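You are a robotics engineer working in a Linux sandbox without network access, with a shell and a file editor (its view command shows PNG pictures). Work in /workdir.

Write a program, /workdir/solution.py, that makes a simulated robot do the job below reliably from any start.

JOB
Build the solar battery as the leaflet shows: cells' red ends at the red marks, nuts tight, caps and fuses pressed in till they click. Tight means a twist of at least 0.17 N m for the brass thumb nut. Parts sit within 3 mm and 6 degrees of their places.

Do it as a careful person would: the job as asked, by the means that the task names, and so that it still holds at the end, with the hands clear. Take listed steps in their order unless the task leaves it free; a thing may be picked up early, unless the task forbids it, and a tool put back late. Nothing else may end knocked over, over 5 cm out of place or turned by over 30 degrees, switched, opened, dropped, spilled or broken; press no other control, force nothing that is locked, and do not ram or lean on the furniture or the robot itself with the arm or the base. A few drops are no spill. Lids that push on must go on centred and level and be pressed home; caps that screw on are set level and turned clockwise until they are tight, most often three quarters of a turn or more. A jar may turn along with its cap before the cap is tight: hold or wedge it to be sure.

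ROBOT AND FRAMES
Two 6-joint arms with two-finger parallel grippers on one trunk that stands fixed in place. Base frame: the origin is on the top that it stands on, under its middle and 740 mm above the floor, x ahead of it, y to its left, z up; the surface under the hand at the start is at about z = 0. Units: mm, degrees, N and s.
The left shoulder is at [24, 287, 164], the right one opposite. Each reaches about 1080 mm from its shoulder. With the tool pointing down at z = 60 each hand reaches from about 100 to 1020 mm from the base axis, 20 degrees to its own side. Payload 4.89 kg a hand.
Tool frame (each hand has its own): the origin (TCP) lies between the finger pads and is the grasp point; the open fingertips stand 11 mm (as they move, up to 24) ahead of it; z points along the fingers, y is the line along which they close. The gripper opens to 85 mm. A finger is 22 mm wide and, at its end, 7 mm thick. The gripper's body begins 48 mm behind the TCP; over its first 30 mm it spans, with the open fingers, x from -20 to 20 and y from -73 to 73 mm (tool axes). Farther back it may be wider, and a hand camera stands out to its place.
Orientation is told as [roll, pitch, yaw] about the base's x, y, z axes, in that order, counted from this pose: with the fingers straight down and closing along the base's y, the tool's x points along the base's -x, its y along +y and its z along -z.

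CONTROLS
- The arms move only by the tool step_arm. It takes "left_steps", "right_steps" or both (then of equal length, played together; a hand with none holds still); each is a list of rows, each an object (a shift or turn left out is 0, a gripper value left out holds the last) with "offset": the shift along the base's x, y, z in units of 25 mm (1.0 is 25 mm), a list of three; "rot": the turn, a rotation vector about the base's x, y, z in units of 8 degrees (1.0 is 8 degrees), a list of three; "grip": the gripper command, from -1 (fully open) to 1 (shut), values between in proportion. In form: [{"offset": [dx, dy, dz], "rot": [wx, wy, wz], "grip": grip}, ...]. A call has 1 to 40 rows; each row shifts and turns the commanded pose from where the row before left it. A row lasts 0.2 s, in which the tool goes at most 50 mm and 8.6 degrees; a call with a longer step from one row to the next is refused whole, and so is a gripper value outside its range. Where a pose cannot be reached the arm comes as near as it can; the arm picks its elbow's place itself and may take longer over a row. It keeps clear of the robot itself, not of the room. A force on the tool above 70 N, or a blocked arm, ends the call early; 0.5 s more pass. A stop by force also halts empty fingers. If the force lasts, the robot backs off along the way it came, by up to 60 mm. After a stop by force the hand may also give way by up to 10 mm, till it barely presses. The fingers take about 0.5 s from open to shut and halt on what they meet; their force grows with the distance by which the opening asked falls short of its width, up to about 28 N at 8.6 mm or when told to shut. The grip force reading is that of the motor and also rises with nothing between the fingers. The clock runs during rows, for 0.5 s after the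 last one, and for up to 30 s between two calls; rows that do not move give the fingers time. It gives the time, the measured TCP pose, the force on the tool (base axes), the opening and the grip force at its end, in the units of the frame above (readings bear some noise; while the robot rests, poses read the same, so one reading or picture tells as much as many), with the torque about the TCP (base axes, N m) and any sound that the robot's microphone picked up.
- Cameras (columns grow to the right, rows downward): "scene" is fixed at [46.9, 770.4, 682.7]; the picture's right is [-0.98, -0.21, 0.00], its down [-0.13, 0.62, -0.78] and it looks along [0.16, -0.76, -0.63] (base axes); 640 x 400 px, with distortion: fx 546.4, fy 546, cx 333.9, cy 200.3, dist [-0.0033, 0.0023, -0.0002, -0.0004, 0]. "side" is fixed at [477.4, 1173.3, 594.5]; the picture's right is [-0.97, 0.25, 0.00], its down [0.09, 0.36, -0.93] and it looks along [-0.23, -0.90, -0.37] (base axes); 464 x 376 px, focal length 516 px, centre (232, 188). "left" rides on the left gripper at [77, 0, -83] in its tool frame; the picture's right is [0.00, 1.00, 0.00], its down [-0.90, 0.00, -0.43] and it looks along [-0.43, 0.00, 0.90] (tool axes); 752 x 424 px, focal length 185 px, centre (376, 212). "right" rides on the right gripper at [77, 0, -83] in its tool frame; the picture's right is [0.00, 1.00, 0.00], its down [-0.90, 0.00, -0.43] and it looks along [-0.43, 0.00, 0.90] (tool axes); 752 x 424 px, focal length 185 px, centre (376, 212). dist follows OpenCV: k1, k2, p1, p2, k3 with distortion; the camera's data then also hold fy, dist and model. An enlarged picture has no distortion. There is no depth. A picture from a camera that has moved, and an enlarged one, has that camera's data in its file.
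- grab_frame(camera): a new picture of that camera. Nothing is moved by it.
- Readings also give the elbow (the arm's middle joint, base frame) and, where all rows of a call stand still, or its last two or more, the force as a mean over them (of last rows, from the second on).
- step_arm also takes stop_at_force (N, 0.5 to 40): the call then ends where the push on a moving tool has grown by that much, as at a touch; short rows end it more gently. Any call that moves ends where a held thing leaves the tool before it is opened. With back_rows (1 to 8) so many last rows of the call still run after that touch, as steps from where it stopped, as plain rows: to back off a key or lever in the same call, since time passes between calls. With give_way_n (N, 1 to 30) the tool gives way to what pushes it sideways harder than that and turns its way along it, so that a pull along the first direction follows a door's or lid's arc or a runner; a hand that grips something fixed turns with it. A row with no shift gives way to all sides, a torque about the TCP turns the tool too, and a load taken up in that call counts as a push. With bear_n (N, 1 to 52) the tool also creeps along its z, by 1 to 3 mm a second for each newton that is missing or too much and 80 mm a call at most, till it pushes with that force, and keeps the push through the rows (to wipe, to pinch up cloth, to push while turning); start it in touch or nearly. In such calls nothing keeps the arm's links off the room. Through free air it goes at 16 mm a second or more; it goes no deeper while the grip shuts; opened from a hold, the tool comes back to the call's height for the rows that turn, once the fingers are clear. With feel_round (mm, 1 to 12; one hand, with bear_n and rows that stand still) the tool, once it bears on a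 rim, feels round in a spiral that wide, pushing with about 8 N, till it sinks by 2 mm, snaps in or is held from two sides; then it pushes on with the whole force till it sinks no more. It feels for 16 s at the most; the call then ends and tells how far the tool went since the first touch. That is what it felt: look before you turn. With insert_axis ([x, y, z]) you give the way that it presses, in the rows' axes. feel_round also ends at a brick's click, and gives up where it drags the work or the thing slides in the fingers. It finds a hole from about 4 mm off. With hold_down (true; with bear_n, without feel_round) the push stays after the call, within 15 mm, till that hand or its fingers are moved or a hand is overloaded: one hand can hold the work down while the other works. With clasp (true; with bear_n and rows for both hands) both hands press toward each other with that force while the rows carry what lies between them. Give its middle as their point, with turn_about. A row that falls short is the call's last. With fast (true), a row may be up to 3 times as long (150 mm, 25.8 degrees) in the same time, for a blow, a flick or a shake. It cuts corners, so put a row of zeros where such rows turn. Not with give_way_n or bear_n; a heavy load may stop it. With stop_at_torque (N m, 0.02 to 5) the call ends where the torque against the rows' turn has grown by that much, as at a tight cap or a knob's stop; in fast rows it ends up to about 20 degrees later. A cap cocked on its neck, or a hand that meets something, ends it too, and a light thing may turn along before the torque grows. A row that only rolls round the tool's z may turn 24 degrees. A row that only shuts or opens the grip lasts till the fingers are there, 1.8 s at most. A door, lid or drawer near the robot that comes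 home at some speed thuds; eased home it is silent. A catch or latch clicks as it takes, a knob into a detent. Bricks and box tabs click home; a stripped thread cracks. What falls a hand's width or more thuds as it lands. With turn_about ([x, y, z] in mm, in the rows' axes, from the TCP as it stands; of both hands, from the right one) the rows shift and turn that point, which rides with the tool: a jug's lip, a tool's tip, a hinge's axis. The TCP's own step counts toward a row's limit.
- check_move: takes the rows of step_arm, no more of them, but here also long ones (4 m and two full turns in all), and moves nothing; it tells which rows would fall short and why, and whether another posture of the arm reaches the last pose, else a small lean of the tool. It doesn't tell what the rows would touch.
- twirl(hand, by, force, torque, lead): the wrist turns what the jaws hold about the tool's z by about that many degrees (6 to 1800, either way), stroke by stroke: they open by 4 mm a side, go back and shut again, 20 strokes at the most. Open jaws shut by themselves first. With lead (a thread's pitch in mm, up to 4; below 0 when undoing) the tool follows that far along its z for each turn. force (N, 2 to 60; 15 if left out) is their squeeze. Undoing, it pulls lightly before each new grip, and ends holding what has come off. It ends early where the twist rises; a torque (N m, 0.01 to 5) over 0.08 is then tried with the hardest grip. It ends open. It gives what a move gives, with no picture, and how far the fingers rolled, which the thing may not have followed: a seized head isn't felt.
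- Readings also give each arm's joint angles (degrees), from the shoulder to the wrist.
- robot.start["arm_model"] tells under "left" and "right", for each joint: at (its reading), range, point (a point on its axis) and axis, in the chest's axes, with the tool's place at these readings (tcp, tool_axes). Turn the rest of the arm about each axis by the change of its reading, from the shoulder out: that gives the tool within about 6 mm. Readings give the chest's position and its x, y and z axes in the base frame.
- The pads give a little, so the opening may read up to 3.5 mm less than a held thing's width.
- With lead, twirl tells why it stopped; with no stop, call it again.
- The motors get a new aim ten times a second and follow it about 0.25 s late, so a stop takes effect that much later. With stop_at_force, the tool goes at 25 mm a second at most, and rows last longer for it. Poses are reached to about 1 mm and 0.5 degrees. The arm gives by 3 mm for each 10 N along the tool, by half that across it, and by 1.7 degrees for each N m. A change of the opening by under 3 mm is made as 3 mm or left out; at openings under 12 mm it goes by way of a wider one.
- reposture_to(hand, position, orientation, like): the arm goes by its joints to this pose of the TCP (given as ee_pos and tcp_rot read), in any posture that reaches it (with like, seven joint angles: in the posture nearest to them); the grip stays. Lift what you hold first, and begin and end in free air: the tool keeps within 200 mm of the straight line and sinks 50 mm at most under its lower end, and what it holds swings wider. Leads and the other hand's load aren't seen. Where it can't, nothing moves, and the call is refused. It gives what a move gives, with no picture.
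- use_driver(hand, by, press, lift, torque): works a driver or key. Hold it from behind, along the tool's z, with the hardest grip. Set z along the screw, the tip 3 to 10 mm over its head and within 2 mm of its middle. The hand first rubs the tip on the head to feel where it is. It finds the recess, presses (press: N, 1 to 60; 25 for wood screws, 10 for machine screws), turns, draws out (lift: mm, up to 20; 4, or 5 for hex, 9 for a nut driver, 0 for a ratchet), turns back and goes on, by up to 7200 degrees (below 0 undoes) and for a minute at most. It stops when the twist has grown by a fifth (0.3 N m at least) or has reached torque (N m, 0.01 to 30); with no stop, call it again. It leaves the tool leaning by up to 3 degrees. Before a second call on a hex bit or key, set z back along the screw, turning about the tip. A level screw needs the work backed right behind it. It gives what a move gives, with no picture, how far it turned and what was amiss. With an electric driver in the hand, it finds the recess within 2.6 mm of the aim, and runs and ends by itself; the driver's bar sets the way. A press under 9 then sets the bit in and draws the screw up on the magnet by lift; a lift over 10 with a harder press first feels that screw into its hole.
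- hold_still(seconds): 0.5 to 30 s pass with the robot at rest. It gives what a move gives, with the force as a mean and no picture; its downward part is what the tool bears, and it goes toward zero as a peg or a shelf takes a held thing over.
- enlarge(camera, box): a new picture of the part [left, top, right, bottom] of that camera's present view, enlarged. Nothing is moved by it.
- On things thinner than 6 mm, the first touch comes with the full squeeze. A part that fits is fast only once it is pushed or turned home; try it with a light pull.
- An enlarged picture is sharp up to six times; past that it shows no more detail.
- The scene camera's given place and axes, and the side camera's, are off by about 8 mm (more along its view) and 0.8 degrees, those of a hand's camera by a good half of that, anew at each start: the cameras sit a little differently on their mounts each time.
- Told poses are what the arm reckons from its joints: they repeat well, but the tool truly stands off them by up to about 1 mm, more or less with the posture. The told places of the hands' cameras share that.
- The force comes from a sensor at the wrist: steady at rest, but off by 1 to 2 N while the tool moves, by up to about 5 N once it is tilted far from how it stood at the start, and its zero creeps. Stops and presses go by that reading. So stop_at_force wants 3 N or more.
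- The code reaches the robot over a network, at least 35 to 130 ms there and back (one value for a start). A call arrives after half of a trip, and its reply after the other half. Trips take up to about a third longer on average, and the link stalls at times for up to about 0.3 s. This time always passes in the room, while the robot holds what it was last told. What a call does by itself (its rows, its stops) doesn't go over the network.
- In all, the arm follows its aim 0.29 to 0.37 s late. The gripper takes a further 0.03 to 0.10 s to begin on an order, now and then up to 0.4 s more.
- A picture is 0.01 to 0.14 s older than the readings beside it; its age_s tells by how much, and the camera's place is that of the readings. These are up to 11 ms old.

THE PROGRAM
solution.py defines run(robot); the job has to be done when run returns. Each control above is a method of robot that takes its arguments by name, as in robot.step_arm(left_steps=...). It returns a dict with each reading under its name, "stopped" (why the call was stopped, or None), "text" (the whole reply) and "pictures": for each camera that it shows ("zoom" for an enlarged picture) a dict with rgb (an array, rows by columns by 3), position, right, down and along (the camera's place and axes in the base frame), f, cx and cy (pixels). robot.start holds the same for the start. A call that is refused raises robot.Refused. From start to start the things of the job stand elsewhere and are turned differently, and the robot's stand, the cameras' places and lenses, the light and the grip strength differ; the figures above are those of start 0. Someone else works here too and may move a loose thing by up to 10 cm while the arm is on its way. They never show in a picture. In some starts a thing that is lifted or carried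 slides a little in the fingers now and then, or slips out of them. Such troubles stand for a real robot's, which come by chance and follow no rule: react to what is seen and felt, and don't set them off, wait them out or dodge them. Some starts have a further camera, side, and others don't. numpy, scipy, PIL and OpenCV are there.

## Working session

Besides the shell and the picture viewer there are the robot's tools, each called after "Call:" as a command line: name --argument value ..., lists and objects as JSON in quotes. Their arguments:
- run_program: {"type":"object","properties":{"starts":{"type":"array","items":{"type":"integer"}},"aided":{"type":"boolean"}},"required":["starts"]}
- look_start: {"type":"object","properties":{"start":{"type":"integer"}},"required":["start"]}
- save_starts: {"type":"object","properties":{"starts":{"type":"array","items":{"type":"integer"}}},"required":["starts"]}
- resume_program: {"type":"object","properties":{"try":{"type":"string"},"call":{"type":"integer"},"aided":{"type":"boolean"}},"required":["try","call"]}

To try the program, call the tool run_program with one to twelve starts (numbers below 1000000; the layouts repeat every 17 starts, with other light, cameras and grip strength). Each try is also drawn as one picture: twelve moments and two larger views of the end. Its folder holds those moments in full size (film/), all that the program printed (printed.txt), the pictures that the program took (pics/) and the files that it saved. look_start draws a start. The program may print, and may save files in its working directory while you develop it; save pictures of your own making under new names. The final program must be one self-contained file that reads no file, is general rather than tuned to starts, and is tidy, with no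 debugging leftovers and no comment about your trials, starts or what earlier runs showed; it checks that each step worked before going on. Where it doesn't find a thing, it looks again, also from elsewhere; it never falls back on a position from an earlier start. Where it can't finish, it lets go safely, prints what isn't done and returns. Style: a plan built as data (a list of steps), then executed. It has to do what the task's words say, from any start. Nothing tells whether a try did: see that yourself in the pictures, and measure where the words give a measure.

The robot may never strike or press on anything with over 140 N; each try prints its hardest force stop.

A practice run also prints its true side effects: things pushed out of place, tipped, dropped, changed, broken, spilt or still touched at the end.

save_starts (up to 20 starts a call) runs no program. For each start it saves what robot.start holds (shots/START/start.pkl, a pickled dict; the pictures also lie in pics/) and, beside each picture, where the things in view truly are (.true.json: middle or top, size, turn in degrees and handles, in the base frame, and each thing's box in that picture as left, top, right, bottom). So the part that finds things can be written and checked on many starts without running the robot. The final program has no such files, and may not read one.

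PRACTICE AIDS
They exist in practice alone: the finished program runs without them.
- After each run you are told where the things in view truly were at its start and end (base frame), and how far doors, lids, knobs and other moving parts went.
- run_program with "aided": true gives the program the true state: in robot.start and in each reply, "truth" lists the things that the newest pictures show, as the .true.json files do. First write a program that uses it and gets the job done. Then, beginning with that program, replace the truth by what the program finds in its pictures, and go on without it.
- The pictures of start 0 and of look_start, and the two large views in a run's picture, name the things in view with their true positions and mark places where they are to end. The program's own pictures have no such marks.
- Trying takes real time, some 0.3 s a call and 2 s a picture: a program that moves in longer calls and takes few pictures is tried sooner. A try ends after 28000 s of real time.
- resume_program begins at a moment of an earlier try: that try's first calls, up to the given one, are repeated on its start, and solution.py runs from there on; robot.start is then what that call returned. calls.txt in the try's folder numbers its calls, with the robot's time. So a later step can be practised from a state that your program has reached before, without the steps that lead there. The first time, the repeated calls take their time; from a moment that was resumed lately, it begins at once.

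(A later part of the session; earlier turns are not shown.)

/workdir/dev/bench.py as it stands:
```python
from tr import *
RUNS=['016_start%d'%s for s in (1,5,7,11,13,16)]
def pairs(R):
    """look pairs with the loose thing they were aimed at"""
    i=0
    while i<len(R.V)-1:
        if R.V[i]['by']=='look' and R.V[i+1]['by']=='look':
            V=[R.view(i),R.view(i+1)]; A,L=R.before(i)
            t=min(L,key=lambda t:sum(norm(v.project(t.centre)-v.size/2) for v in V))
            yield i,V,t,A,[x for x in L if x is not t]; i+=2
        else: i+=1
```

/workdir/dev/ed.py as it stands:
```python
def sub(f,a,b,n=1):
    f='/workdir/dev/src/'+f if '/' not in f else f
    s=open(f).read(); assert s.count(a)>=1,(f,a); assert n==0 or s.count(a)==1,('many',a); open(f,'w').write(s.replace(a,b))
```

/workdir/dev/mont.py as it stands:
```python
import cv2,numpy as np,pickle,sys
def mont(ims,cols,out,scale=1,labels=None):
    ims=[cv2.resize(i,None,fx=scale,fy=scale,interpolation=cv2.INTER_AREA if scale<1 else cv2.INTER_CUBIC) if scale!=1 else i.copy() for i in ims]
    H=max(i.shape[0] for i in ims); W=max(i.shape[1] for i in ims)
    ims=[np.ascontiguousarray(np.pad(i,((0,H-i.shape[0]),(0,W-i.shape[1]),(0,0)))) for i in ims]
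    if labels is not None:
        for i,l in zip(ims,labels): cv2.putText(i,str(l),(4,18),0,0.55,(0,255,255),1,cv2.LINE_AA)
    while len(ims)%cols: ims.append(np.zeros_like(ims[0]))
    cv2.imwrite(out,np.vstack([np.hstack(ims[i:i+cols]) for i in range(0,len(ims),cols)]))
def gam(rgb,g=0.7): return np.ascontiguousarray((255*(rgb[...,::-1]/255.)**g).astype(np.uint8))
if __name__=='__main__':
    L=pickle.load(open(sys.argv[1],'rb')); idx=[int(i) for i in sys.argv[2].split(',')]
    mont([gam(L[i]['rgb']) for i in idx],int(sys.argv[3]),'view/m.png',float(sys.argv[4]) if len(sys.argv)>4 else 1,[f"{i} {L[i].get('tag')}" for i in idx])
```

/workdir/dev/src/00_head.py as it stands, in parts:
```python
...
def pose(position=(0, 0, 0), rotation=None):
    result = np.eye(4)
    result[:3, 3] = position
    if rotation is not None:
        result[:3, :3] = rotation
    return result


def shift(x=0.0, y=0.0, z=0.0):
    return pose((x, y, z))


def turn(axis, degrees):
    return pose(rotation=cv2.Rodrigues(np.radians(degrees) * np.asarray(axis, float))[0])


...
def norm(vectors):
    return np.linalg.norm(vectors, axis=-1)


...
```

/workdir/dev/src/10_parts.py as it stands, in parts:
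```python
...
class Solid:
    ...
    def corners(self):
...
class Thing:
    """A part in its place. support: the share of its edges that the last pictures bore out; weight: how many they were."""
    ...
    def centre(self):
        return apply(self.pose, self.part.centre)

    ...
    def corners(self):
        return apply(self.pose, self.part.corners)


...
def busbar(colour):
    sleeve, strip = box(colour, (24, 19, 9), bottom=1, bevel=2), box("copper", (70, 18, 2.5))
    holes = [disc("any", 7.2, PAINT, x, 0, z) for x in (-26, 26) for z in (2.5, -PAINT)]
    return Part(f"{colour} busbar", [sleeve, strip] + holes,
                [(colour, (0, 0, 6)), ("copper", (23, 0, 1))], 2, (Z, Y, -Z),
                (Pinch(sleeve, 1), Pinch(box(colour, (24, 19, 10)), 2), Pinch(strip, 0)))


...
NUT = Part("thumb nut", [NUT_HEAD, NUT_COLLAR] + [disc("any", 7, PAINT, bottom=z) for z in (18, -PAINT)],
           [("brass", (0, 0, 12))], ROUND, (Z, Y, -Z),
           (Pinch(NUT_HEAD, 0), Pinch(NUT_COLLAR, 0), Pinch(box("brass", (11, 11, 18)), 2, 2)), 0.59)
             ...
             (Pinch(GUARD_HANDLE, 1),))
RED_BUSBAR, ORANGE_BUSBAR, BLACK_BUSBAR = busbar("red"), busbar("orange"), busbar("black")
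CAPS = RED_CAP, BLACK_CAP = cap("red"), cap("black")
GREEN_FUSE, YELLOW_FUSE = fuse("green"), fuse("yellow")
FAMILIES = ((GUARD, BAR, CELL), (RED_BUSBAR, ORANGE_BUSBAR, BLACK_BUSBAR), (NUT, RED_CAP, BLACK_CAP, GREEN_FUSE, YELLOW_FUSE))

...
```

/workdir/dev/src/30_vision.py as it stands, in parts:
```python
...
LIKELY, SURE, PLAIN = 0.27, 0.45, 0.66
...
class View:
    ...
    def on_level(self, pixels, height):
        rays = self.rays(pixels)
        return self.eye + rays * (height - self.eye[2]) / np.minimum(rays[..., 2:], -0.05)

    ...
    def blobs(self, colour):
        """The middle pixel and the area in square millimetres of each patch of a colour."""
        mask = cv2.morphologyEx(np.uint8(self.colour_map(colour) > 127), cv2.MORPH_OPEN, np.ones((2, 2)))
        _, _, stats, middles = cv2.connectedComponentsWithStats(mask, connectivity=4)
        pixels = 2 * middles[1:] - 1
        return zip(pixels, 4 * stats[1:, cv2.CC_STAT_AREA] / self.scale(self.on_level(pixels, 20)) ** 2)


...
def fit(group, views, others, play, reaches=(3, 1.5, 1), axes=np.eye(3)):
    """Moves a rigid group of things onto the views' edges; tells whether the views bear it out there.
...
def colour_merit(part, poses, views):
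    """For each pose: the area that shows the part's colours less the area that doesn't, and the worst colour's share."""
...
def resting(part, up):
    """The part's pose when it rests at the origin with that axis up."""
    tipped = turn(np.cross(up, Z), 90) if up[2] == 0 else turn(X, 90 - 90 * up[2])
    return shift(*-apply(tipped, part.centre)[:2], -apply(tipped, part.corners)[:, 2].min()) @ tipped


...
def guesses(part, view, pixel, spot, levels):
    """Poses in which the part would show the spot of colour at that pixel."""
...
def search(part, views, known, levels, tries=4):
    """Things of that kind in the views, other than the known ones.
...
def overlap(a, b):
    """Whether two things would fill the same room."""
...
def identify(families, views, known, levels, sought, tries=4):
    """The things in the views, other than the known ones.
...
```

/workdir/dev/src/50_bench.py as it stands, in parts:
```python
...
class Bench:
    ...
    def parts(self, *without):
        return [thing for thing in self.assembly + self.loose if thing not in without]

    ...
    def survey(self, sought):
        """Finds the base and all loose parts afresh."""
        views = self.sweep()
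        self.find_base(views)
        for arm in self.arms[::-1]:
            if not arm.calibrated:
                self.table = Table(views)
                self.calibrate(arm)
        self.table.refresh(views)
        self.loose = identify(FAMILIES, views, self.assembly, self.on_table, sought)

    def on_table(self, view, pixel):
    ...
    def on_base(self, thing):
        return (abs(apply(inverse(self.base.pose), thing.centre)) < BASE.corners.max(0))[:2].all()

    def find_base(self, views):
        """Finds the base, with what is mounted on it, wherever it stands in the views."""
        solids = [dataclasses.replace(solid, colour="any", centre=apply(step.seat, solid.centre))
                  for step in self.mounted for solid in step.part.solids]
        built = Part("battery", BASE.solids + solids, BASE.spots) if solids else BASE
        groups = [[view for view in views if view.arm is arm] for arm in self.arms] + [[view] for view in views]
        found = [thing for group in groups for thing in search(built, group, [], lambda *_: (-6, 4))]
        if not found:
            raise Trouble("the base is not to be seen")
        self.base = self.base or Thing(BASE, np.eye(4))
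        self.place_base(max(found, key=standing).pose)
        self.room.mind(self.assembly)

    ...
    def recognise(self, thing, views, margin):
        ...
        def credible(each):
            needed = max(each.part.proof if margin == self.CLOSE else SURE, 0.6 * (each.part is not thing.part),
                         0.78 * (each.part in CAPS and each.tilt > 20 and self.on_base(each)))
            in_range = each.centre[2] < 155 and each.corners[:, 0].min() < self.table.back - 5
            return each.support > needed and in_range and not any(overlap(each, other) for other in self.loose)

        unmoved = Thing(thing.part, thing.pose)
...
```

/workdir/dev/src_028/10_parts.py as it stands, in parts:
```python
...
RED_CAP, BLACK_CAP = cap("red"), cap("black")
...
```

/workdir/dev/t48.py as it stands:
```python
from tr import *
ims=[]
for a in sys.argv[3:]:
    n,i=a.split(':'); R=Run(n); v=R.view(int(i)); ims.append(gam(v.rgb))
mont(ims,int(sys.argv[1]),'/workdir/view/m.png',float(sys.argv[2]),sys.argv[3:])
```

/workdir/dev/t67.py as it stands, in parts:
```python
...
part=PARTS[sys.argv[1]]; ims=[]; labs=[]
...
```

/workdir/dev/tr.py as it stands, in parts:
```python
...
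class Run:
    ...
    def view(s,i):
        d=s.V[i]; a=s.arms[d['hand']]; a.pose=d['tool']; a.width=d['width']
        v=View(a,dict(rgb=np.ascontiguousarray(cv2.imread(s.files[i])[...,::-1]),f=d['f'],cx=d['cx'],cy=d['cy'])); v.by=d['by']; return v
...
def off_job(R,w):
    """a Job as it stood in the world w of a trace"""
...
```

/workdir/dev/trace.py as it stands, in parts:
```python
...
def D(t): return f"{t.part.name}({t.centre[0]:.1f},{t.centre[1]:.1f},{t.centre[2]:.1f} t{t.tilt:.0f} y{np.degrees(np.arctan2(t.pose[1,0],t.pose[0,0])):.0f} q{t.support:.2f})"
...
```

```bash
cd /workdir/dev && cat t67.py && cat tr.py && cat t11.py && cat t18.py && cat t58.py && tail -5 /tmp/t11_n2.txt /tmp/t18_n2.txt
```

```text
"""recognise on given view pairs: t67.py part RUN:i:margin[:x,y,z] ..."""
from tr import *
part=PARTS[sys.argv[1]]; ims=[]; labs=[]
for a in sys.argv[2:]:
    n,i,m,*c=a.split(':'); i=int(i); R=Run(n); w=R.V[i]['world']; j=off_job(R,w); V=[R.view(i),R.view(i+1)]
    if c: t=Thing(part,shift(*eval(c[0]))@shift(*-part.centre))
    else:
        mid=[v.rays(v.size/2.) for v in V]; t=min([x for x in j.loose if x.part is part],key=lambda x:sum(norm(np.cross(x.centre-v.eye,r)) for v,r in zip(V,mid)))
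    j.loose=[x for x in j.loose if x is not t and not (c and x.part is part and norm(x.centre-t.centre)<100)]; t0=time.process_time(); F=j.recognise(t,V,int(m))
    print(a,D(t),'->',*map(D,F),f'{time.process_time()-t0:.0f}s',flush=True); ims.append(draw(V[1],F,1,others=j.parts()+F)); labs.append(a)
mont(ims,3,'/workdir/view/m.png',.6,labs)
"""load traces: R=Run('014_start0'); R.view(i); R.world(i) -> assembly, loose"""
from dv import *
PARTS={p.name:p for p in sum(FAMILIES,(BASE,))}
class FakeRobot: pass
class OffArm(Arm): pose=None; width=85
def off_arm(h,start):
    r=FakeRobot(); r.start=pickle.load(open(f'/workdir/shots/{start%17}/start.pkl','rb')); a=Arm(r,h); p=a.pose; a.__class__=OffArm; a.pose=p; return a
class Run:
    def __init__(s,name):
        s.dir='/workdir/runs/'+name; d=pickle.load(open(s.dir+'/trace.pkl','rb')); s.V,s.E=d['views'],d['events']
        s.files=sorted(glob.glob(s.dir+'/pics/*_zoom.png'),key=lambda f:int(f.split('/')[-1].split('_')[0]))[-len(s.V):]
        w=s.E[-1][1]; s.arms={}
        for h in('left','right'): a=s.arms[h]=off_arm(h,int(name.split('start')[1].split('_')[0])); a.mount=w['mounts'][h]; a.table_colour=w['colours'][h]
    def view(s,i):
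        d=s.V[i]; a=s.arms[d['hand']]; a.pose=d['tool']; a.width=d['width']
        v=View(a,dict(rgb=np.ascontiguousarray(cv2.imread(s.files[i])[...,::-1]),f=d['f'],cx=d['cx'],cy=d['cy'])); v.by=d['by']; return v
    def things(s,w):
        A=([Thing(BASE,w['base'])] if w['base'] is not None else [])+[Thing(PARTS[n],p) for _,n,p in w['mounted']]
        return A,[Thing(PARTS[n],p,q) for n,p,q in w['loose']]
    def before(s,i): return s.things(s.V[i]['world'])
    def after(s,i):
        return s.things(next((w for n,w in s.E if w['nviews']>i),s.E[-1][1]))
def show(R,idx,cols=2,k=1,over=True,out='/workdir/view/m.png',scale=1):
    ims=[]
    for i in idx:
        v=R.view(i); A,L=R.after(i); ims.append(draw(v,A+L if over else [],k))
    mont(ims,cols,out,scale,[f'{i} {R.V[i]["by"]} {R.V[i]["hand"]}' for i in idx])
def off_job(R,w):
    """a Job as it stood in the world w of a trace"""
    r=FakeRobot(); r.start=pickle.load(open(f'/workdir/shots/{int(R.dir.split("start")[-1].split("_")[0])%17}/start.pkl','rb')); j=Job(r)
    for a in j.arms: a.mount=w['mounts'][a.name]; a.table_colour=w['colours'][a.name]
    A,j.loose=R.things(w); j.base=A[0]; j.mounted={next(s for s in PLAN if s.label==l):t for (l,_,_),t in zip(w['mounted'],A[1:])}
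    V=[]
    for i,v in enumerate(R.V):
        if v['by']!='sweep': break
        V.append(R.view(i))
    j.table=Table(V); j.room.sides=w['sides']; j.room.mind(A); return j
if __name__=='__main__':
    a=sys.argv; show(Run(a[1]),[int(i) for i in a[2].split(',')],int(a[3]),1,len(a)<6,scale=float(a[4]) if len(a)>4 else 1)
"""close-look benchmark: every pair -> identify as inspect would"""
from bench import *
res={}
for n in (sys.argv[1:] or RUNS):
    R=Run(n); T=Table([R.view(i) for i in range(next(i for i,v in enumerate(R.V) if v['by']!='sweep'))]); t0=time.process_time()
    for i,V,t,A,L in pairs(R):
        fam=[f for f in FAMILIES if t.part in f]; c=t.centre
        r=identify(fam,V,A+L,lambda v,p:{T.level(v.on_level(p,10))} if norm(v.on_level(p,c[2])-c)<t.part.radius+18 else (),t.part,12)
        r=[e for e in r if e.support>SURE+2/e.part.radius and not any(overlap(e,o) for o in L)]
        res[n,i]=[(e.part.name,e.pose,e.support) for e in r]
        D=lambda t:f"{t.part.name}({t.centre[0]:.0f},{t.centre[1]:.0f},{t.centre[2]:.1f} t{t.tilt:.0f} q{t.support:.2f})"
        if len(r)!=1 or r[0].part is not t.part or r[0].support<.6 or norm(r[0].centre-c)>5 or 2<r[0].tilt: print(n[9:],i,D(t),'->',*map(D,r))
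    print('cpu',round(time.process_time()-t0))
pickle.dump(res,open('t11.pkl','wb'))
"""survey benchmark against close-look results + truth"""
from bench import *
import json
D=lambda t:f"{t.part.name}({t.centre[0]:.0f},{t.centre[1]:.0f},{t.centre[2]:.0f} t{t.tilt:.0f} q{t.support:.2f})"
for n in (sys.argv[1:] or RUNS+['015_start0','015_start3','015_start12']):
    R=Run(n); idx=[]
    for i,v in enumerate(R.V):
        if v['by']!='sweep': break
        idx.append(i)
    V=[R.view(i) for i in idx]; w=next(w for e,w in R.E if e=='survey'); A,_=R.things(w); t0=time.process_time()
    T=Table(V); L=identify(FAMILIES,V,A,lambda v,q:{T.level(p)} if (p:=v.on_level(q,10))[0]<T.back-3 and abs(p[1]-A[0].centre[1])<620 else (),None)
    s=int(n.split('start')[1]); truth=truth_things(sum((json.load(open(f))['things'] for f in glob.glob(f'/workdir/shots/{s%17}/pics/*.true.json')),[]))
    want={p:sum(st.part is p for st in PLAN) for p in PARTS.values() if p is not BASE}
    print(n,'cpu',round(time.process_time()-t0),'back',T.back,len(T.fixtures),'min q',*[round(min([t.support for t in sorted([t for t in L if t.part is p],key=lambda t:-t.support)[:k]]or[0]),2) for p,k in want.items()])
    print('   missed',[D(t) for t in truth if t.part is not BASE and not any(x.part is t.part and norm(x.centre-t.centre)<8 for x in L)],[p.name for p,k in want.items() if sum(t.part is p for t in L)<k])
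    print('   extra',*[D(t) for p,k in want.items() for t in sorted([t for t in L if t.part is p],key=lambda t:-t.support)[k:]])
    print('   odd',*[D(t) for p,k in want.items() for t in sorted([t for t in L if t.part is p],key=lambda t:-t.support)[:k] if t.tilt>3])
"""recognise benchmark on the last close look of each recorded inspect"""
from tr import *
import re,dv
from multiprocessing import Pool
def one(d):
    R=Run(d.split('/')[-1]); out=[]; j=None; n=0; hunts=[0]
    f=Hunt.finds
    def g(s): hunts[0]+=1; return f(s)
    Hunt.finds=g; t00=time.process_time()
    for l in open(d+'/trace.txt'):
        m=re.match(r'\[c\d+ v(\d+)\]   inspect .*-> (.*?)\((.*?) t(\d+) .*q([\d.]+)',l)
        if m:
            i=int(m[1])-2; V=[R.view(i),R.view(i+1)]; c=np.array(eval(m[3])); w=R.V[i]['world']
            if j is None: j=off_job(R,w); tab=j.table
            A,L=R.things(w); j.base=A[0]; j.mounted={next(s for s in PLAN if s.label==l):t for (l,_,_),t in zip(w['mounted'],A[1:])}
            cand=[t for t in L if t.part.name==m[2] and norm(t.centre-c)<30]
            if not cand: continue
            t=min(cand,key=lambda t:norm(t.centre-c)); j.loose=[x for x in L if x is not t]; h=hunts[0]; t0=time.process_time(); n+=1
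            F=j.recognise(t,V,18); a=[x for x in F if x.part is t.part]; b=max(a,key=standing,default=None)
            if b is None or len(F)>1 or norm(b.centre-c)>1.5 or hunts[0]>h:
                out.append(f"{d.split('/')[-1]} {i} {'HUNT' if hunts[0]>h else ''} {time.process_time()-t0:.0f}s was {m[2]}({m[3]} t{m[4]} q{m[5]}) -> "+' '.join(D(x) for x in F))
    Hunt.finds=f
    return out+[f'{d[-12:]} {n} inspects {hunts[0]} hunts {time.process_time()-t00:.0f}s']
with Pool(2) as P:
    for o in P.imap(one,sorted(sum([glob.glob('/workdir/runs/'+g) for g in sys.argv[1:]],[]))):
        print('\n'.join(o),flush=True)tail: option used in invalid context -- 5
```

```bash
cd /workdir/dev && cat src/45_fallen.py && sed -n 1,330p src/30_vision.py
```

```text
# ---------------------------------------------------------------- finding a part that lies askew

class Remainder:
    """A view in which what the known things hide, or account for, counts neither for nor against a colour."""

    def __init__(self, view, known):
        self.view, self.eye, self.project, self.contains = view, view.eye, view.project, view.contains
        pixels = 4.0 * np.moveaxis(np.mgrid[:view.size[1] // 4, :view.size[0] // 4][::-1], 0, -1)
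        rays, tones = view.rays(pixels), view.tones(view.sample(pixels))
        hits = first_hits(known + [view.hand], view.eye, rays.reshape(-1, 3))
        depth, _, _, colour = (each.reshape(pixels.shape[:2]) for each in hits)
        height, explained = np.rint(np.minimum(depth, 9999) * rays[..., 2]), 0.9 * (colour == COLOUR_NUMBER["paper"])
        for number in np.unique(colour[colour >= COLOUR_NUMBER["grey"]]):
            expected = np.float32(cv2.dilate(np.uint8(colour == number), np.ones((3, 3))))
            top = cv2.erode(np.uint8((colour == number) & (height == np.median(height[colour == number]))), np.ones((3, 3))) > 0
            if top.any():
                expected[top] = np.interp(abs(tones[top, 2] - np.median(tones[top, 2])), (0.05, 0.15), (1, 0))
            explained = np.maximum(explained, expected * likeness(tones, number))
        self.layers = np.float32(np.dstack([depth, explained]))

    def likeness_at(self, points, colour):
        layers = cv2.remap(self.layers, np.float32(self.project(points) / 4), None, cv2.INTER_NEAREST,
                           borderMode=cv2.BORDER_REPLICATE)
        shown = 0.3 + self.view.likeness_at(points, colour) * (0.7 - 0.47 * layers[..., 1])
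        return np.where(self.contains(self.project(points)) & (norm(points - self.eye) < layers[..., 0] + 3), shown, 0.5)


class Hunt:
    """A search for a part that may lie at any angle, also on other things, within reach of a point."""
    ROUNDS = ((150, 16), (110, 14), (80, 12), (50, 10), (30, 8), (25, 7), (20, 6), (16, 5), (16, 4), (16, 3), (16, 2), (16, 2))
    BROOD = 12

    def __init__(self, part, views, known, point, reach):
        self.part, self.views, self.known = part, views, known
        self.remainders = [Remainder(view, known) for view in views]
        self.relief = Relief(known, point - reach - 150, point + reach + 150, 2, (0, 4))
        self.rim = edge_points(Thing(part, np.eye(4)))[::5]
        places = point * [1, 1, 0] + CHANCE.uniform((-reach, -reach, 0), (reach, reach, 130), (300, 300, 3))
        self.places = {}
        for colour in skin(part):
            worth = sum(each.likeness_at(places, colour) for each in self.remainders)
            self.places[colour] = places.reshape(-1, 3)[np.argsort(-worth.ravel())[:300]]

    def scatter(self, up, askew, count=1000):
        """Poses with that axis up, or more or less so, that put each of the part's colours where the views show it."""
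        batches = []
        for colour, (points, _) in skin(self.part).items():
            angles = CHANCE.normal(0, 22 * askew, (count, 3))
            angles[:, 2] = CHANCE.uniform(0, 360, count)
            poses = np.tile(resting(self.part, up), (count, 1, 1))
            poses[:, :3, :3] = Rotation.from_euler("xyz", angles, degrees=True).as_matrix() @ poses[:, :3, :3]
            spots = (poses[:, :3, :3] @ CHANCE.choice(points, count)[..., None])[..., 0]
            poses[:, :3, 3] = CHANCE.choice(self.places[colour], count) - spots
            batches.append(poses)
        return np.vstack(batches)

    def rate(self, poses, askew):
        """Sets the poses down on what is under them, with some play if they are askew, and gives their merits."""
        points = apply_each(poses, self.rim)
        exact, rough = self.relief.headroom(points).min(-1)
        poses[:, 2, 3] -= np.minimum(points[..., 2].min(1) + 1, np.maximum(rough - 12, 0)) if askew else exact
        return colour_merit(self.part, poses, self.remainders)[0]

    def ranked(self, poses, merit):
        """The poses, the best first; the best at each place counts double, so that no place crowds out the others."""
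        order = np.argsort(-merit)
        places = apply_each(poses[order], self.part.centre[None])[:, 0] // (2 * self.part.radius)
        leads = np.isin(np.arange(len(order)), np.unique(places, axis=0, return_index=True)[1])
        return poses[order[np.argsort(-merit[order] * (1 + leads))]]

    def shaken(self, poses, size, askew):
        """The poses, each turned by about that many degrees and shifted to match."""
        steps = CHANCE.normal(0, size, (len(poses), 6)) * np.r_[[0.1 + self.part.radius / 100] * 3, askew, askew, 1]
        return nudged(self.part, poses, steps * (CHANCE.random(steps.shape) < 0.6))

    def best_poses(self, up, askew):
        """The best few poses that scattered ones lead to, in rounds of ever smaller steps by ever fewer of them."""
        poses = self.scatter(up, askew)
        merit = self.rate(poses, askew)
        for count, size in self.ROUNDS:
            parents = self.ranked(poses, merit)[:count]
            poses = np.vstack([parents, self.shaken(np.tile(parents, (self.BROOD, 1, 1)), size, askew)])
            merit = self.rate(poses, askew)
            best = count * merit.reshape(-1, count).argmax(0) + np.arange(count)
            poses, merit = poses[best], merit[best]
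        return distinct(self.part, self.ranked(poses, merit)[:np.sum(merit > 0)])[:5]

    def fitted(self, frame, askew):
        thing = Thing(self.part, frame)
        views = best_views(inner_points(thing), self.views, self.known)
        fit([thing], views, self.known, (6, 6, 6, 12, 12, 12) if askew else (6, 6, 2, 0.5, 0.5, 12), (3 + self.part.radius / 12, 4, 2.5, 2, 1.5, 1))
        gap = np.clip(self.relief.headroom(edge_points(thing))[0].min(), 0, 10)
        doubt(thing, self.remainders, self.known, [max(thing.corners[:, 2].min() - gap, 0)])
        return thing

    def finds(self):
        """The things that the search comes up with, fitted to the views' edges; the best are shaken and fitted again."""
        things = [self.fitted(each, askew) for up in self.part.rests for askew in (0, 1) for each in self.best_poses(up, askew)]
        for count, size in ((4, 16), (3, 12), (2, 8)) if things else ():
            best = distinct(self.part, [thing.pose for thing in sorted(things, key=standing, reverse=True)])[:count]
            things += [self.fitted(each, 1) for each in self.shaken(np.array(best * 4), size, 1)]
        return [thing for thing in things if thing.weight > 35]

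# ---------------------------------------------------------------- seeing

# For each colour, one or two ranges of hue, saturation and brightness (its logarithm, against the table's).
EVERY = (-999, 999)
COLOURS = {
    "any": [(EVERY, EVERY, EVERY)],
    "clear": [(EVERY, (-1, 0.45), EVERY)],
    "steel": [(EVERY, (-1, 0.35), EVERY)],
    "grey": [(EVERY, (-1, 0.3), EVERY)],
    "white": [(EVERY, (-1, 0.26), (0.42, 9))],
    "black": [((-80, 25), (0.05, 0.3), (-9, 0.0)), (EVERY, (-1, 0.4), (-9, -0.45))],
    "red": [((-18, 15), (0.5, 9), EVERY)],
    "orange": [((17, 39), (0.72, 9), EVERY)],
    "copper": [((17, 39), (0.68, 9), EVERY), ((22, 60), (0.12, 1), (0.88, 9))],
    "brass": [((38, 64), (0.68, 1.9), EVERY), ((44, 70), (0.25, 1), (0.85, 9))],
    "yellow": [((41, 66), (0.95, 9), EVERY), ((36, 60), (0.45, 1.2), (0.62, 9))],
    "green": [((62, 165), (0.3, 9), EVERY), ((55, 165), (0.12, 1), (0.25, 9))],
    "blue": [((-170, -115), (0.35, 9), EVERY), ((-170, -55), (0.13, 1), EVERY)],
    "wood": [((20, 42), (0.3, 0.66), (0, 0.95))],
    "paper": [((-90, 45), (0.04, 0.3), (0.1, 9)), (EVERY, (-1, 0.26), (0.42, 9))],
    "table": [(EVERY, (-1, 0.09), (-0.5, 0.35))],
}
COLOUR_NUMBER = {name: number for number, name in enumerate(COLOURS)}
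COLOUR_RANGES = np.array([(ranges * 2)[:2] for ranges in COLOURS.values()], np.float32)
TELLING = COLOUR_NUMBER["white"]
NOTHING = -1
LIKELY, SURE, PLAIN = 0.27, 0.45, 0.66


def camera_frame(picture):
    return pose(picture["position"], np.array([picture["right"], picture["down"], picture["along"]]).T)


def cast(solids, origins, rays):
    """For rays in the solids' frame: how far each goes to the first solid, and that solid's number."""
    rays = np.where(abs(rays) < 1e-6, 1e-6, rays).astype(np.float32)
    (dx, dy, dz), (ox, oy, oz) = np.moveaxis(rays, -1, 0), np.moveaxis(origins.astype(np.float32), -1, 0)
    per_x, per_y, per_z, per_flat = 1 / dx, 1 / dy, 1 / dz, 1 / (dx * dx + dy * dy)
    distance, number = np.full(dx.shape, np.inf, np.float32), np.full(dx.shape, NOTHING)
    for index, solid in enumerate(solids):
        (cx, cy, cz), (hx, hy, hz) = solid.centre.tolist(), solid.half.tolist()
        x, y, z = cx - ox, cy - oy, cz - oz
        if solid.round:
            middle = (x * dx + y * dy) * per_flat
            inside = (hx * hx - (x * dy - y * dx) ** 2 * per_flat) * per_flat
            chord = np.copysign(np.sqrt(abs(inside)), inside)
            near, far = middle - chord, middle + chord
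        else:
            at_x, at_y, span_x, span_y = x * per_x, y * per_y, hx * abs(per_x), hy * abs(per_y)
            near, far = np.maximum(at_x - span_x, at_y - span_y), np.minimum(at_x + span_x, at_y + span_y)
        at_z, span_z = z * per_z, hz * abs(per_z)
        near, far = np.maximum(near, at_z - span_z), np.minimum(far, at_z + span_z)
        hit = (near < far) & (near > 0) & (near < distance)
        distance[hit], number[hit] = near[hit], index
    return distance, number


def first_hits(things, eye, rays):
    """For rays from the eye: the distance, the thing's number, the solid's number and the colour of what they meet."""
    distance = np.full(len(rays), np.inf)
    owner, solid, colour = np.full((3, len(rays)), NOTHING)
    for index, thing in enumerate(things):
        offset = thing.centre - eye
        near = np.flatnonzero(offset @ offset - (rays @ offset) ** 2 < thing.part.radius ** 2)
        if len(near):
            reach, number = cast(thing.part.solids, apply(inverse(thing.pose), eye), rays[near] @ thing.pose[:3, :3])
            hit = reach < distance[near]
            near, number = near[hit], number[hit]
            distance[near], owner[near], solid[near] = reach[hit], index, number
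            colour[near] = np.array([COLOUR_NUMBER[each.colour] for each in thing.part.solids])[number]
    return distance, owner, solid, colour


def solid_edges(solid, eye, spacing):
    """Points and directions along a solid's edges and, for a cylinder, along its outline as seen from the eye."""
    def stations(half):
        count = int(np.clip(2 * half / spacing, 2 + 2 * (half > 6), 14))
        return (np.arange(count) + 0.5) * 2 / count - 1

    levels = (np.sign(solid.centre[2]),) if solid.half[2] < PAINT else (1, -1)
    if solid.round:
        spin = np.linspace(0, 2 * np.pi, int(np.clip(2 * np.pi * solid.half[0] / spacing, 8, 24)), endpoint=False)
        edges = [(np.c_[np.cos(spin), np.sin(spin), 0 * spin + z], np.c_[-np.sin(spin), np.cos(spin), 0 * spin])
                 for z in levels]
        away = (eye - solid.centre)[:2]
        bearing, graze = np.arctan2(away[1], away[0]), np.arccos(min(1, solid.half[0] / norm(away)))
        lines = [(2, (np.cos(bearing + side), np.sin(bearing + side), 0)) for side in (-graze, graze)]
    else:
        edges = []
        lines = [(axis, side * (Y, X)[axis] + z * Z) for axis in (0, 1) for side in (-1, 1) for z in levels]
        lines += [(2, (x, y, 0)) for x in (-1, 1) for y in (-1, 1)]
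    for axis, middle in lines:
        if solid.half[axis] > 1.5:
            along, direction = stations(solid.half[axis]), np.eye(3)[axis]
            edges.append((middle + np.outer(along, direction), np.tile(direction, (len(along), 1))))
    return solid.centre + solid.half * np.vstack([each[0] for each in edges]), np.vstack([each[1] for each in edges])


class View:
    """A picture of a hand's camera, with the pose that the hand had."""

    def __init__(self, arm, picture):
        self.arm, self.tool, self.rgb = arm, arm.pose, picture["rgb"]
        self.focal, self.middle = picture["f"], np.array([picture["cx"], picture["cy"]]) - 0.5
        self.size = np.array(self.rgb.shape[1::-1])
        self.hand = Thing(gripper(round(arm.width)), self.tool)
        self.maps = {}

    @property
    def frame(self):
        return self.tool @ self.arm.mount

    @property
    def eye(self):
        return self.frame[:3, 3]

    def project(self, points):
        local = apply(inverse(self.frame), points)
        return self.middle + self.focal * local[..., :2] / np.maximum(local[..., 2:], 1e-3)

    def rays(self, pixels):
        flat = (pixels - self.middle) / self.focal
        return unit(np.concatenate([flat, np.ones_like(flat[..., :1])], -1)) @ self.frame[:3, :3].T

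    def on_level(self, pixels, height):
        rays = self.rays(pixels)
        return self.eye + rays * (height - self.eye[2]) / np.minimum(rays[..., 2:], -0.05)

    def scale(self, points):
        """Pixels to the millimetre at the points."""
        return self.focal / np.maximum(apply(inverse(self.frame), points)[..., 2], 1)

    def contains(self, pixels, margin=0):
        return ((pixels >= margin) & (pixels <= self.size - 1 - margin)).all(-1)

    def sample(self, pixels):
        """The colours at a two-dimensional array of pixels."""
        return cv2.remap(self.rgb, pixels.astype(np.float32), None, cv2.INTER_LINEAR,
                         borderMode=cv2.BORDER_REPLICATE).astype(np.float32)

    def tones(self, rgb):
        """Hue, saturation and brightness of colours, with the camera's cast and gain taken out."""
        red, green, blue = np.moveaxis(np.log((rgb + 6) / (self.arm.table_colour + 6)), -1, 0)
        a, b = red - (green + blue) / 2, 0.866 * (green - blue)
        return np.stack([np.degrees(np.arctan2(b, a)), np.hypot(a, b), np.maximum(np.maximum(red, green), blue)], -1)

    def colour_map(self, colour):
        """The likeness to a colour, from 0 to 255, at half the picture's size."""
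        if colour not in self.maps:
            tones = self.tones(cv2.pyrDown(self.rgb).astype(np.float32))
            self.maps[colour] = np.uint8(255 * likeness(tones, COLOUR_NUMBER[colour]))
        return self.maps[colour]

    def likeness_at(self, points, colour):
        """The likeness to a colour at a two-dimensional array of points; 0 beyond the picture."""
        return cv2.remap(self.colour_map(colour), np.float32(self.project(points) / 2), None, cv2.INTER_LINEAR) / 255

    def blobs(self, colour):
        """The middle pixel and the area in square millimetres of each patch of a colour."""
        mask = cv2.morphologyEx(np.uint8(self.colour_map(colour) > 127), cv2.MORPH_OPEN, np.ones((2, 2)))
        _, _, stats, middles = cv2.connectedComponentsWithStats(mask, connectivity=4)
        pixels = 2 * middles[1:] - 1
        return zip(pixels, 4 * stats[1:, cv2.CC_STAT_AREA] / self.scale(self.on_level(pixels, 20)) ** 2)


def likeness(tones, colour):
    """From 0 to 1: how well the tones suit the colour (a number, or an array of numbers)."""
    best = 0
    for ranges in np.moveaxis(COLOUR_RANGES[colour], -3, 0):
        match = 1
        for index, softness in enumerate((8, 0.08, 0.16)):
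            outside = np.maximum(ranges[..., index, 0] - tones[..., index], tones[..., index] - ranges[..., index, 1])
            match = match * np.clip(0.5 - outside / softness, 0, 1)
        best = np.maximum(best, match)
    return best


class Outline:
    """The edges that a view should show of a group of things, kept in the frame of the group's first thing."""

    def __init__(self, view, group, others):
        self.view = view
        eye, scene = view.eye, group + others + [view.hand]
        points, directions, owners = [], [], []
        for index, thing in enumerate(group):
            local_eye, spacing = apply(inverse(thing.pose), eye), np.clip(max(each.part.radius for each in group) / 12, 2.2, 8)
            for number, solid in enumerate(thing.part.solids):
                on, along = solid_edges(solid, local_eye, spacing)
                points.append(apply(thing.pose, on))
                directions.append(along @ thing.pose[:3, :3].T)
                owners.append(np.tile([index, number], (len(on), 1)))
        points, directions, owners = np.vstack(points), np.vstack(directions), np.vstack(owners)
        keep = view.contains(view.project(points), 3) & (norm(np.cross(directions, unit(points - eye))) > 0.25)
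        points, directions, owners = points[keep], directions[keep], owners[keep]
        across = unit(np.cross(directions, points - eye))
        sides = np.array([unit(points + side * across - eye) for side in (-0.5, 0.5)])
        depth, owner, solid, colour = (each.reshape(2, -1) for each in first_hits(scene, eye, sides.reshape(-1, 3)))
        depth = depth - norm(points - eye)
        own = (owner == owners[:, 0]) & (solid == owners[:, 1]) & (abs(depth) < 3)
        step = (depth > 3).any(0) | (colour[0] != colour[1])
        crease = own.all(0) & (abs(depth.sum(0)) > 0.4)
        keep = own.any(0) & (depth > -3).all(0) & (step | crease) & (owner < len(scene) - 1).all(0)
        bevels = np.array([group[index].part.solids[number].bevel for index, number in owners])
        axes = np.array([thing.pose[:3, :3] for thing in group])[owners[:, 0]]
        inward = across * (own[1] * 1 - own[0])[:, None] * (abs(across[:, None] @ axes).sum(-1) - 1)
        points = points + bevels[:, None] * inward
        back = inverse(group[0].pose)
        self.points, self.directions = apply(back, points[keep]), directions[keep] @ back[:3, :3].T
        self.colours = colour[:, keep]
        self.weights = np.where(step & (colour[0] != colour[1]), 1, np.where(own.all(0) & (bevels > 0), 0.1, 0.4))[keep]

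    def measure(self, frame, reach):
        """Looks up to reach mm to either side of each edge for the picture's edge."""
        view = self.view
        points, directions = apply(frame, self.points), self.directions @ frame[:3, :3].T
        pixels = view.project(points)
        along = unit(view.project(points + 0.5 * directions) - pixels)
        across = along[:, ::-1] * [1, -1]
        across *= np.sign(np.sum(across * (view.project(points + np.cross(directions, unit(points - view.eye))) - pixels), 1))[:, None]
        span = max(reach * np.median(view.scale(points)), 2.0)
        pitch = max(0.5, span / 12)
        lag = max(1, round(1.5 / pitch))
        count = int(span / pitch) + 1
        offsets = np.arange(-count - 2 * lag, count + 2 * lag + 1) * pitch
        line = pixels[:, None] + offsets[:, None] * across[:, None]
        rgb = sum(view.sample(line + side * along[:, None]) for side in (-2.4, -1.2, 0, 1.2, 2.4)) / 5
        level = np.log(rgb + 25)
        contrast = norm(level[:, 3 * lag:-lag] - level[:, lag:-3 * lag])
        tones = view.tones(rgb)
        fits = []
        for side, part in enumerate((tones[:, :-4 * lag], tones[:, 4 * lag:])):
            mine, other = self.colours[side], self.colours[1 - side]
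            foreign = (mine == NOTHING) & (other >= TELLING)
            fit = likeness(part, np.where(foreign, other, np.maximum(mine, 0))[:, None])
            fits.append(np.where(foreign[:, None], 1 - 0.7 * fit, fit))
        offsets = offsets[2 * lag:-2 * lag]
        merit = np.sqrt(contrast) * (0.25 + fits[0] * fits[1]) * np.exp(-0.5 * (offsets / span) ** 2)
        peak = (contrast[:, 1:-1] >= contrast[:, :-2]) & (contrast[:, 1:-1] > contrast[:, 2:])
        best, row = (merit[:, 1:-1] * peak).argmax(1) + 1, np.arange(len(points))
        before, top, after = (contrast[row, best + each] for each in (-1, 0, 1))
        offset = offsets[best] + pitch * np.clip(0.5 * (before - after) / np.minimum(before + after - 2 * top, -1e-6), -1, 1)
        self.found = pixels + offset[:, None] * across
        self.strength = np.clip((top - 0.04) / 0.08, 0, 1) * peak[row, best - 1] * view.contains(self.found, 2)
        self.agreement = (fits[0] * fits[1])[row, best]

    def misses(self, frame):
        """How far each edge lies from the plane through the eye and its picture; also the points and planes."""
        points, directions = apply(frame, self.points), self.directions @ frame[:3, :3].T
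        planes = unit(np.cross(directions, self.view.rays(self.found)))
        return np.sum(planes * (points - self.view.eye), 1), points, planes

    def equations(self, frame, tolerance):
        """Weighted rows of the least squares for a step of the group and a step of the camera on the tool."""
        misses, points, planes = self.misses(frame)
        weights = self.weights * self.strength * (0.3 + 0.7 * self.agreement) / (1 + (misses / tolerance) ** 2)
        noise = np.hypot(0.2, 0.4 / np.median(self.view.scale(points)))
        weights = np.sqrt(weights * min(1, 60 / len(points))) / noise
        back, degree = self.view.tool[:3, :3], np.radians(1)
        rows = np.c_[planes, degree * np.cross(points - frame[:3, 3], planes), -planes @ back,
                     degree * np.cross(planes, points - self.view.eye) @ back]
        return rows * weights[:, None], -misses * weights

    def support(self, frame):
        """The weight of the edges that the picture bears out, and that of all edges."""
        misses, points, _ = self.misses(frame)
        near = np.exp(-0.5 * (misses / np.hypot(0.6, 0.8 / self.view.scale(points))) ** 2)
        return np.array([np.sum(self.weights * self.strength * near * (0.3 + 0.7 * self.agreement)), self.weights.sum()])


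def outlines_of(group, views, others):
    outlines = [Outline(view, group, others) for view in views]
    return [outline for outline in outlines if len(outline.points) >= 12]


def fit(group, views, others, play, reaches=(3, 1.5, 1), axes=np.eye(3)):
    """Moves a rigid group of things onto the views' edges; tells whether the views bear it out there.

    play: by how much the group may be off, as three shifts and three turns along the axes given.
    """
    lead = group[0]
    start, riders = lead.pose, [inverse(lead.pose) @ thing.pose for thing in group]
    stiffness = np.kron(np.eye(2), axes.T) / np.array(play)[:, None]
    for number, reach in enumerate(reaches):
        if number == 0 or reaches[number - 1] > 2:
            outlines = outlines_of(group, views, others)
        if not outlines:
            lead.support = 0.0
            return False
        for outline in outlines:
            outline.measure(lead.pose, reach)
        for tolerance in (reach / 2, reach / 3, reach / 3):
            rows, wants = zip(*(outline.equations(lead.pose, tolerance) for outline in outlines))
            rows = np.vstack([each[:, :6] for each in rows] + [stiffness])
            wants = np.concatenate(wants + (stiffness @ step_between(lead.pose, start),))
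            lead.pose = moved(lead.pose, np.linalg.solve(rows.T @ rows, rows.T @ wants))
        for thing, rider in zip(group[1:], riders[1:]):
            thing.pose = lead.pose @ rider
    borne, lead.weight = sum(outline.support(lead.pose) for outline in outlines)
    lead.support = borne / lead.weight
    return lead.support > SURE


def table_colour(pictures):
    """The most common colour in the pictures."""
    pixels = np.log(np.vstack([cv2.resize(rgb, (94, 53), interpolation=cv2.INTER_AREA).reshape(-1, 3) for rgb in pictures]) + 6.0)
    tones = np.c_[pixels[:, 0] - pixels[:, 1], pixels[:, 2] - pixels[:, 1], pixels[:, 1] / 8]
    seeds = tones[::len(tones) // 150]
    alike = norm(seeds[:, None] - tones[::5]) < 0.035
    return np.float32(np.exp(np.median(pixels[::5][alike[alike.sum(1).argmax()]], 0)) - 6)


@functools.lru_cache(None)
def skin(part):
    """For each telling colour of a part: points on its bare surface, and their normals scaled by their areas."""
    patches = {}
    for solid in part.solids:
        if COLOUR_NUMBER[solid.colour] < TELLING:
            continue
        pitch = max(2.5, np.sort(solid.half)[1] / 3)
        stations = [(np.arange(count) + 0.5) * 2 / count - 1 for count in np.clip(2 * solid.half // pitch, 1, 50)]
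        for axis, side in itertools.product(range(3), (-1, 1)):
            grid = np.array(list(itertools.product(*[[side] if each == axis else stations[each] for each in range(3)])))
            normals = np.tile(side * np.eye(3)[axis] * 4 * solid.half.prod() / solid.half[axis] / len(grid), (len(grid), 1))
            if solid.round and axis == 2:
                grid, normals = grid[norm(grid[:, :2]) < 1], normals[norm(grid[:, :2]) < 1]
            elif solid.round:
                grid[:, :2] = unit(grid[:, :2])
                normals = grid * [1, 1, 0] * norm(normals)[:, None] * np.pi / 4
            points = solid.centre + solid.half * grid
            bare = cast(part.solids, points + unit(normals), -unit(normals))[0] > 1 - PAINT / 2
```

```bash
cd /workdir/dev && grep -n "survey\|seek\|inspect\|== " ../runs/028_start168/trace.txt | grep -n -A6 -B3 "v14[0-9]" | cut -c1-200 | head -50; sed -i 's/q{t.support:.2f})"$/q{t.support:.2f} w{t.weight:.0f})"/' dv.py; grep -n "def D\|^D=" dv.py tr.py | cut -c1-200; python3 t67.py "black busbar" 028_start168:144:130
```

```text
66-481:[c607 v135]   seek black busbar(301.2,0.9,70.7 t0 y-79 q0.86)
67-487:[c620 v139]   inspect black busbar(301.2,0.9,5.1 t0 y-79 q0.86) -> black busbar(257.3,21.1,9.6 t90 y-73 q0.72) cpu1.6
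68-488:[c620 v139]   seek done 14
69:491:[c626 v141]   inspect black busbar(257.3,21.1,9.6 t90 y-73 q0.72) -> black busbar(257.5,21.1,10.3 t90 y-73 q0.72) cpu0.6
70:504:[c638 v142] == black busbar
71:506:[c639 v142]   seek black busbar(250.2,-39.9,53.4 t52 y-35 q0.81)
72:513:[c654 v146]   ! inspect the black busbar is not where it was
73:514:[c654 v146]   seek done 0
74-528:[c692 v158] survey cpu30 base(432.6,-54.5,50.7 t0 y100 q0.73) back 540.00 3 
75-544:[c700 v160]   ! inspect the black busbar is not where it was
76-546:[c700 v160] == black busbar
77-560:[c738 v172] survey cpu46 base(433.2,-54.0,50.7 t0 y100 q0.73) back 540.00 3 
78-575:[c744 v174]   ! inspect the black busbar is not where it was
79-577:[c744 v174] == black busbar
dv.py:32:D=lambda t:f"{t.part.name}({t.centre[0]:.1f},{t.centre[1]:.1f},{t.centre[2]:.1f} t{t.tilt:.0f} y{np.degrees(np.arctan2(t.pose[1,0],t.pose[0,0])):.0f} q{t.support:.2f} w{t.weight:.0f})"Traceback (most recent call last):
  File "/workdir/dev/t67.py", line 8, in <module>
    mid=[v.rays(v.size/2.) for v in V]; t=min([x for x in j.loose if x.part is part],key=lambda x:sum(norm(np.cross(x.centre-v.eye,r)) for v,r in zip(V,mid)))
                                          ~~~^^^^^^^^^^^^^^^^^^^^^^^^^^^^^^^^^^^^^^^^^^^^^^^^^^^^^^^^^^^^^^^^^^^^^^^^^^^^^^^^^^^^^^^^^^^^^^^^^^^^^^^^^^^^^^^^^
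ValueError: min() iterable argument is empty
```

```bash
cd /workdir/dev && python3 t67.py "black busbar" 028_start168:144:130:250,-40,5 && python3 t48.py 2 0.8 028_start168:144 028_start168:145
```

```text
028_start168:144:130:250,-40,5 black busbar(250.0,-40.0,5.0 t0 y0 q0.00 w0) -> black busbar(406.0,-84.6,85.5 t179 y100 q0.62 w67) 15s
```

View /workdir/view/m.png

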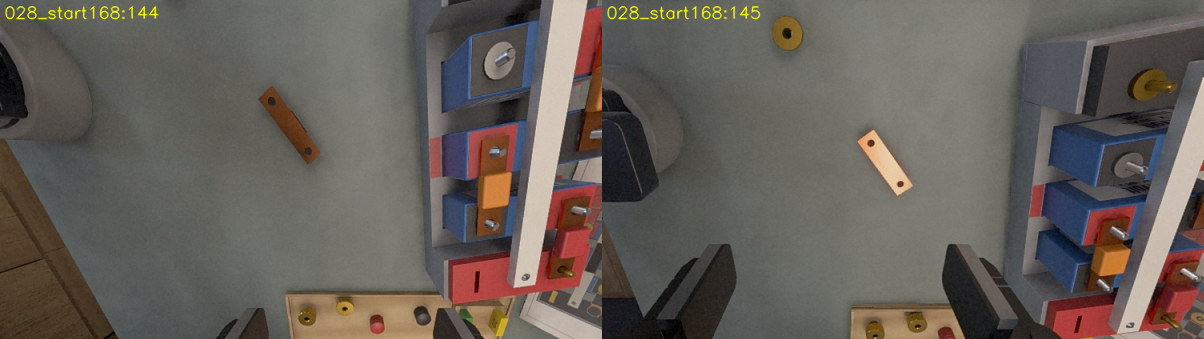

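```bash
cd /workdir/dev && cat > e1.py <<'EOF'
from ed import sub
sub('10_parts.py', '''[(colour, (0, 0, 6)), ("copper", (23, 0, 1))], 2, (Z, Y, -Z),''', '''[(colour, (0, 0, 6)), ("copper", (23, 0, 1)), ("copper", (0, 0, 0))], 2, (Z, Y, -Z),''')
sub('10_parts.py', '''RED_BUSBAR, ORANGE_BUSBAR, BLACK_BUSBAR = busbar("red")''', '''BUSBARS = RED_BUSBAR, ORANGE_BUSBAR, BLACK_BUSBAR = busbar("red")''')
sub('10_parts.py', '''(RED_BUSBAR, ORANGE_BUSBAR, BLACK_BUSBAR), (NUT, RED_CAP, BLACK_CAP, GREEN_FUSE, YELLOW_FUSE))''', '''BUSBARS, (NUT, *CAPS, GREEN_FUSE, YELLOW_FUSE))''')
sub('50_bench.py', '''        self.loose = identify(FAMILIES, views, self.assembly, self.on_table, sought)
''', '''        self.loose = list(filter(self.plausible, identify(FAMILIES, views, self.assembly, self.on_table, sought)))
''')
sub('50_bench.py', '''    def find_base(self, views):''', '''    def plausible(self, thing):
        """Whether a find can be believed; among the many edges on the base, a plain patch of colour needs more proof."""
        plain = thing.part in CAPS and thing.tilt > 20 or thing.part in BUSBARS and thing.tilt > 150
        in_range = thing.centre[2] < 155 and thing.corners[:, 0].min() < self.table.back - 5
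        return in_range and thing.weight > 20 and thing.support > 0.78 * (plain and self.on_base(thing))

    def find_base(self, views):''')
sub('50_bench.py', '''            needed = max(each.part.proof if margin == self.CLOSE else SURE, 0.6 * (each.part is not thing.part),
                         0.78 * (each.part in CAPS and each.tilt > 20 and self.on_base(each)))
            in_range = each.centre[2] < 155 and each.corners[:, 0].min() < self.table.back - 5
            return each.support > needed and in_range and not any(overlap(each, other) for other in self.loose)
''', '''            needed = max(each.part.proof if margin == self.CLOSE else SURE, 0.6 * (each.part is not thing.part))
            return each.support > needed and self.plausible(each) and not any(overlap(each, other) for other in self.loose)
''')
EOF
cat ed.py; PYTHONPATH=. python3 e1.py; head -20 dv.py | cut -c1-160; python3 t67.py "black busbar" 028_start168:144:130:250,-40,5
```

```text
def sub(f,a,b,n=1):
    f='/workdir/dev/src/'+f if '/' not in f else f
    s=open(f).read(); assert s.count(a)>=1,(f,a); assert n==0 or s.count(a)==1,('many',a); open(f,'w').write(s.replace(a,b))
"""offline helpers: load logs as Views, overlays"""
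import pickle,sys,glob,time,numpy as np,cv2
sys.path.insert(0,'/workdir/dev')
from mont import mont,gam
for f in sorted(glob.glob('/workdir/dev/src/*.py')): exec(compile(open(f).read(),f,'exec'))
class FakeArm: pass
def load(path):
    L=pickle.load(open(path,'rb')); arms={}; V=[]
    for z in L:
        h=z['hand']; r=z['read']; T=pose(r[h+'_ee_pos'],Rotation.from_euler('xyz',r[h+'_tcp_rot'],degrees=True).as_matrix())@TOOL_DOWN
        if h not in arms: a=arms[h]=FakeArm(); a.name=h; a.mount=inverse(T)@camera_frame(z); a.table_colour=np.float32([90,95,90])
        a=arms[h]; a.pose=T; a.width=r[h+'_gripper_width']; v=View(a,z); v.tag=z.get('tag'); v.truth=z.get('truth') or []; V.append(v)
    for h,a in arms.items(): a.table_colour=table_colour([v.rgb for v in V if v.arm is a])
    return V,arms
def draw(v,things,k=1,crop=None,others=None,group=False):
    im=gam(v.rgb); pts=[]
    for t in ([things] if group else [[t] for t in things]):
        o=Outline(v,t,[x for x in (others or things) if x not in t])
        if len(o.points): pts+=[(u,w) for u,w in zip(v.project(apply(t[0].pose,o.points)),o.weights)]
    off=np.zeros(2)
028_start168:144:130:250,-40,5 black busbar(250.0,-40.0,5.0 t0 y0 q0.00 w0) -> 15s
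```

```bash
cd /workdir/dev && cat > t68.py <<'EOF'
from tr import *
R=Run('028_start168'); i=144; w=R.V[i]['world']; j=off_job(R,w); V=[R.view(i),R.view(i+1)]
j.loose=[x for x in j.loose if x.part is not BLACK_BUSBAR]; known=j.parts()
for v in V:
    print([(np.round(p),round(a),np.round(v.on_level(p,9))) for p,a in v.blobs('copper') if a>50])
for part in BUSBARS:
    print(part.name,[D(t) for t in search(part,V,known,lambda v,p:{0} if norm(v.on_level(p,5)-[250,-40,5])<160 else (),12)])
v=V[0]; p=[p for p,a in v.blobs('copper') if a>300 and norm(v.on_level(p,9)[:2]-[240,-38])<30]
for q in p:
  for g in guesses(BLACK_BUSBAR,v,q,np.zeros(3),{0}):
    t=Thing(BLACK_BUSBAR,g); print('guess',D(t),colour_merit(t.part,g[None],V)); fit([t],V,known,(6,6,4,.1,.1,8),(4,2.5,2,1.5,1)); print('  fit',D(t),colour_merit(t.part,t.pose[None],V))
for yaw in range(0,180,10):
    t=Thing(BLACK_BUSBAR,shift(240,-38,0)@turn(Z,yaw)@resting(BLACK_BUSBAR,-Z)); fit([t],V,known,(6,6,4,4,4,8),(6,4,2.5,2,1.5,1))
    if t.support>.5: print(D(t),[colour_merit(t.part,t.pose[None],[v]) for v in V])
EOF
python3 t68.py
```

```text
[(array([740., 142.]), 861, array([531., -25.,   9.])), (array([363., 157.]), 1200, array([240., -36.,   9.])), (array([616., 232.]), 2498, array([453., -91.,   9.])), (array([718., 267.]), 614, array([ 553., -122.,    9.])), (array([701., 335.]), 535, array([ 565., -190.,    9.])), (array([111., 407.]), 132, array([ -80., -285.,    9.]))]
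[(array([354., 204.]), 1043, array([240., -36.,   9.])), (array([745., 275.]), 140, array([ 580., -102.,    9.])), (array([634., 320.]), 2028, array([ 503., -149.,    9.])), (array([726., 342.]), 407, array([ 601., -176.,    9.])), (array([701., 396.]), 292, array([ 612., -248.,    9.]))]
red busbar []
orange busbar []
black busbar []
guess black busbar(240.7,-35.8,5.1 t180 y125 q0.00 w0) (array([512.78906797]), array([0.9308423]))
  fit black busbar(240.7,-37.0,5.1 t180 y126 q0.81 w126) (array([554.3212889]), array([0.96764935]))
black busbar(240.7,-37.0,5.1 t178 y126 q0.66 w115) [(array([277.60017337]), array([0.94589873])), (array([268.3422566]), array([0.98057712]))]
black busbar(240.6,-37.1,5.2 t178 y126 q0.80 w174) [(array([283.8847242]), array([0.95267346])), (array([273.96897621]), array([0.98507472]))]
black busbar(240.6,-37.1,5.2 t178 y126 q0.80 w174) [(array([283.84093193]), array([0.95267229])), (array([274.08197018]), array([0.98517861]))]
black busbar(240.7,-37.1,5.3 t178 y127 q0.79 w114) [(array([284.82956368]), array([0.95340971])), (array([273.82623644]), array([0.9851977]))]
```

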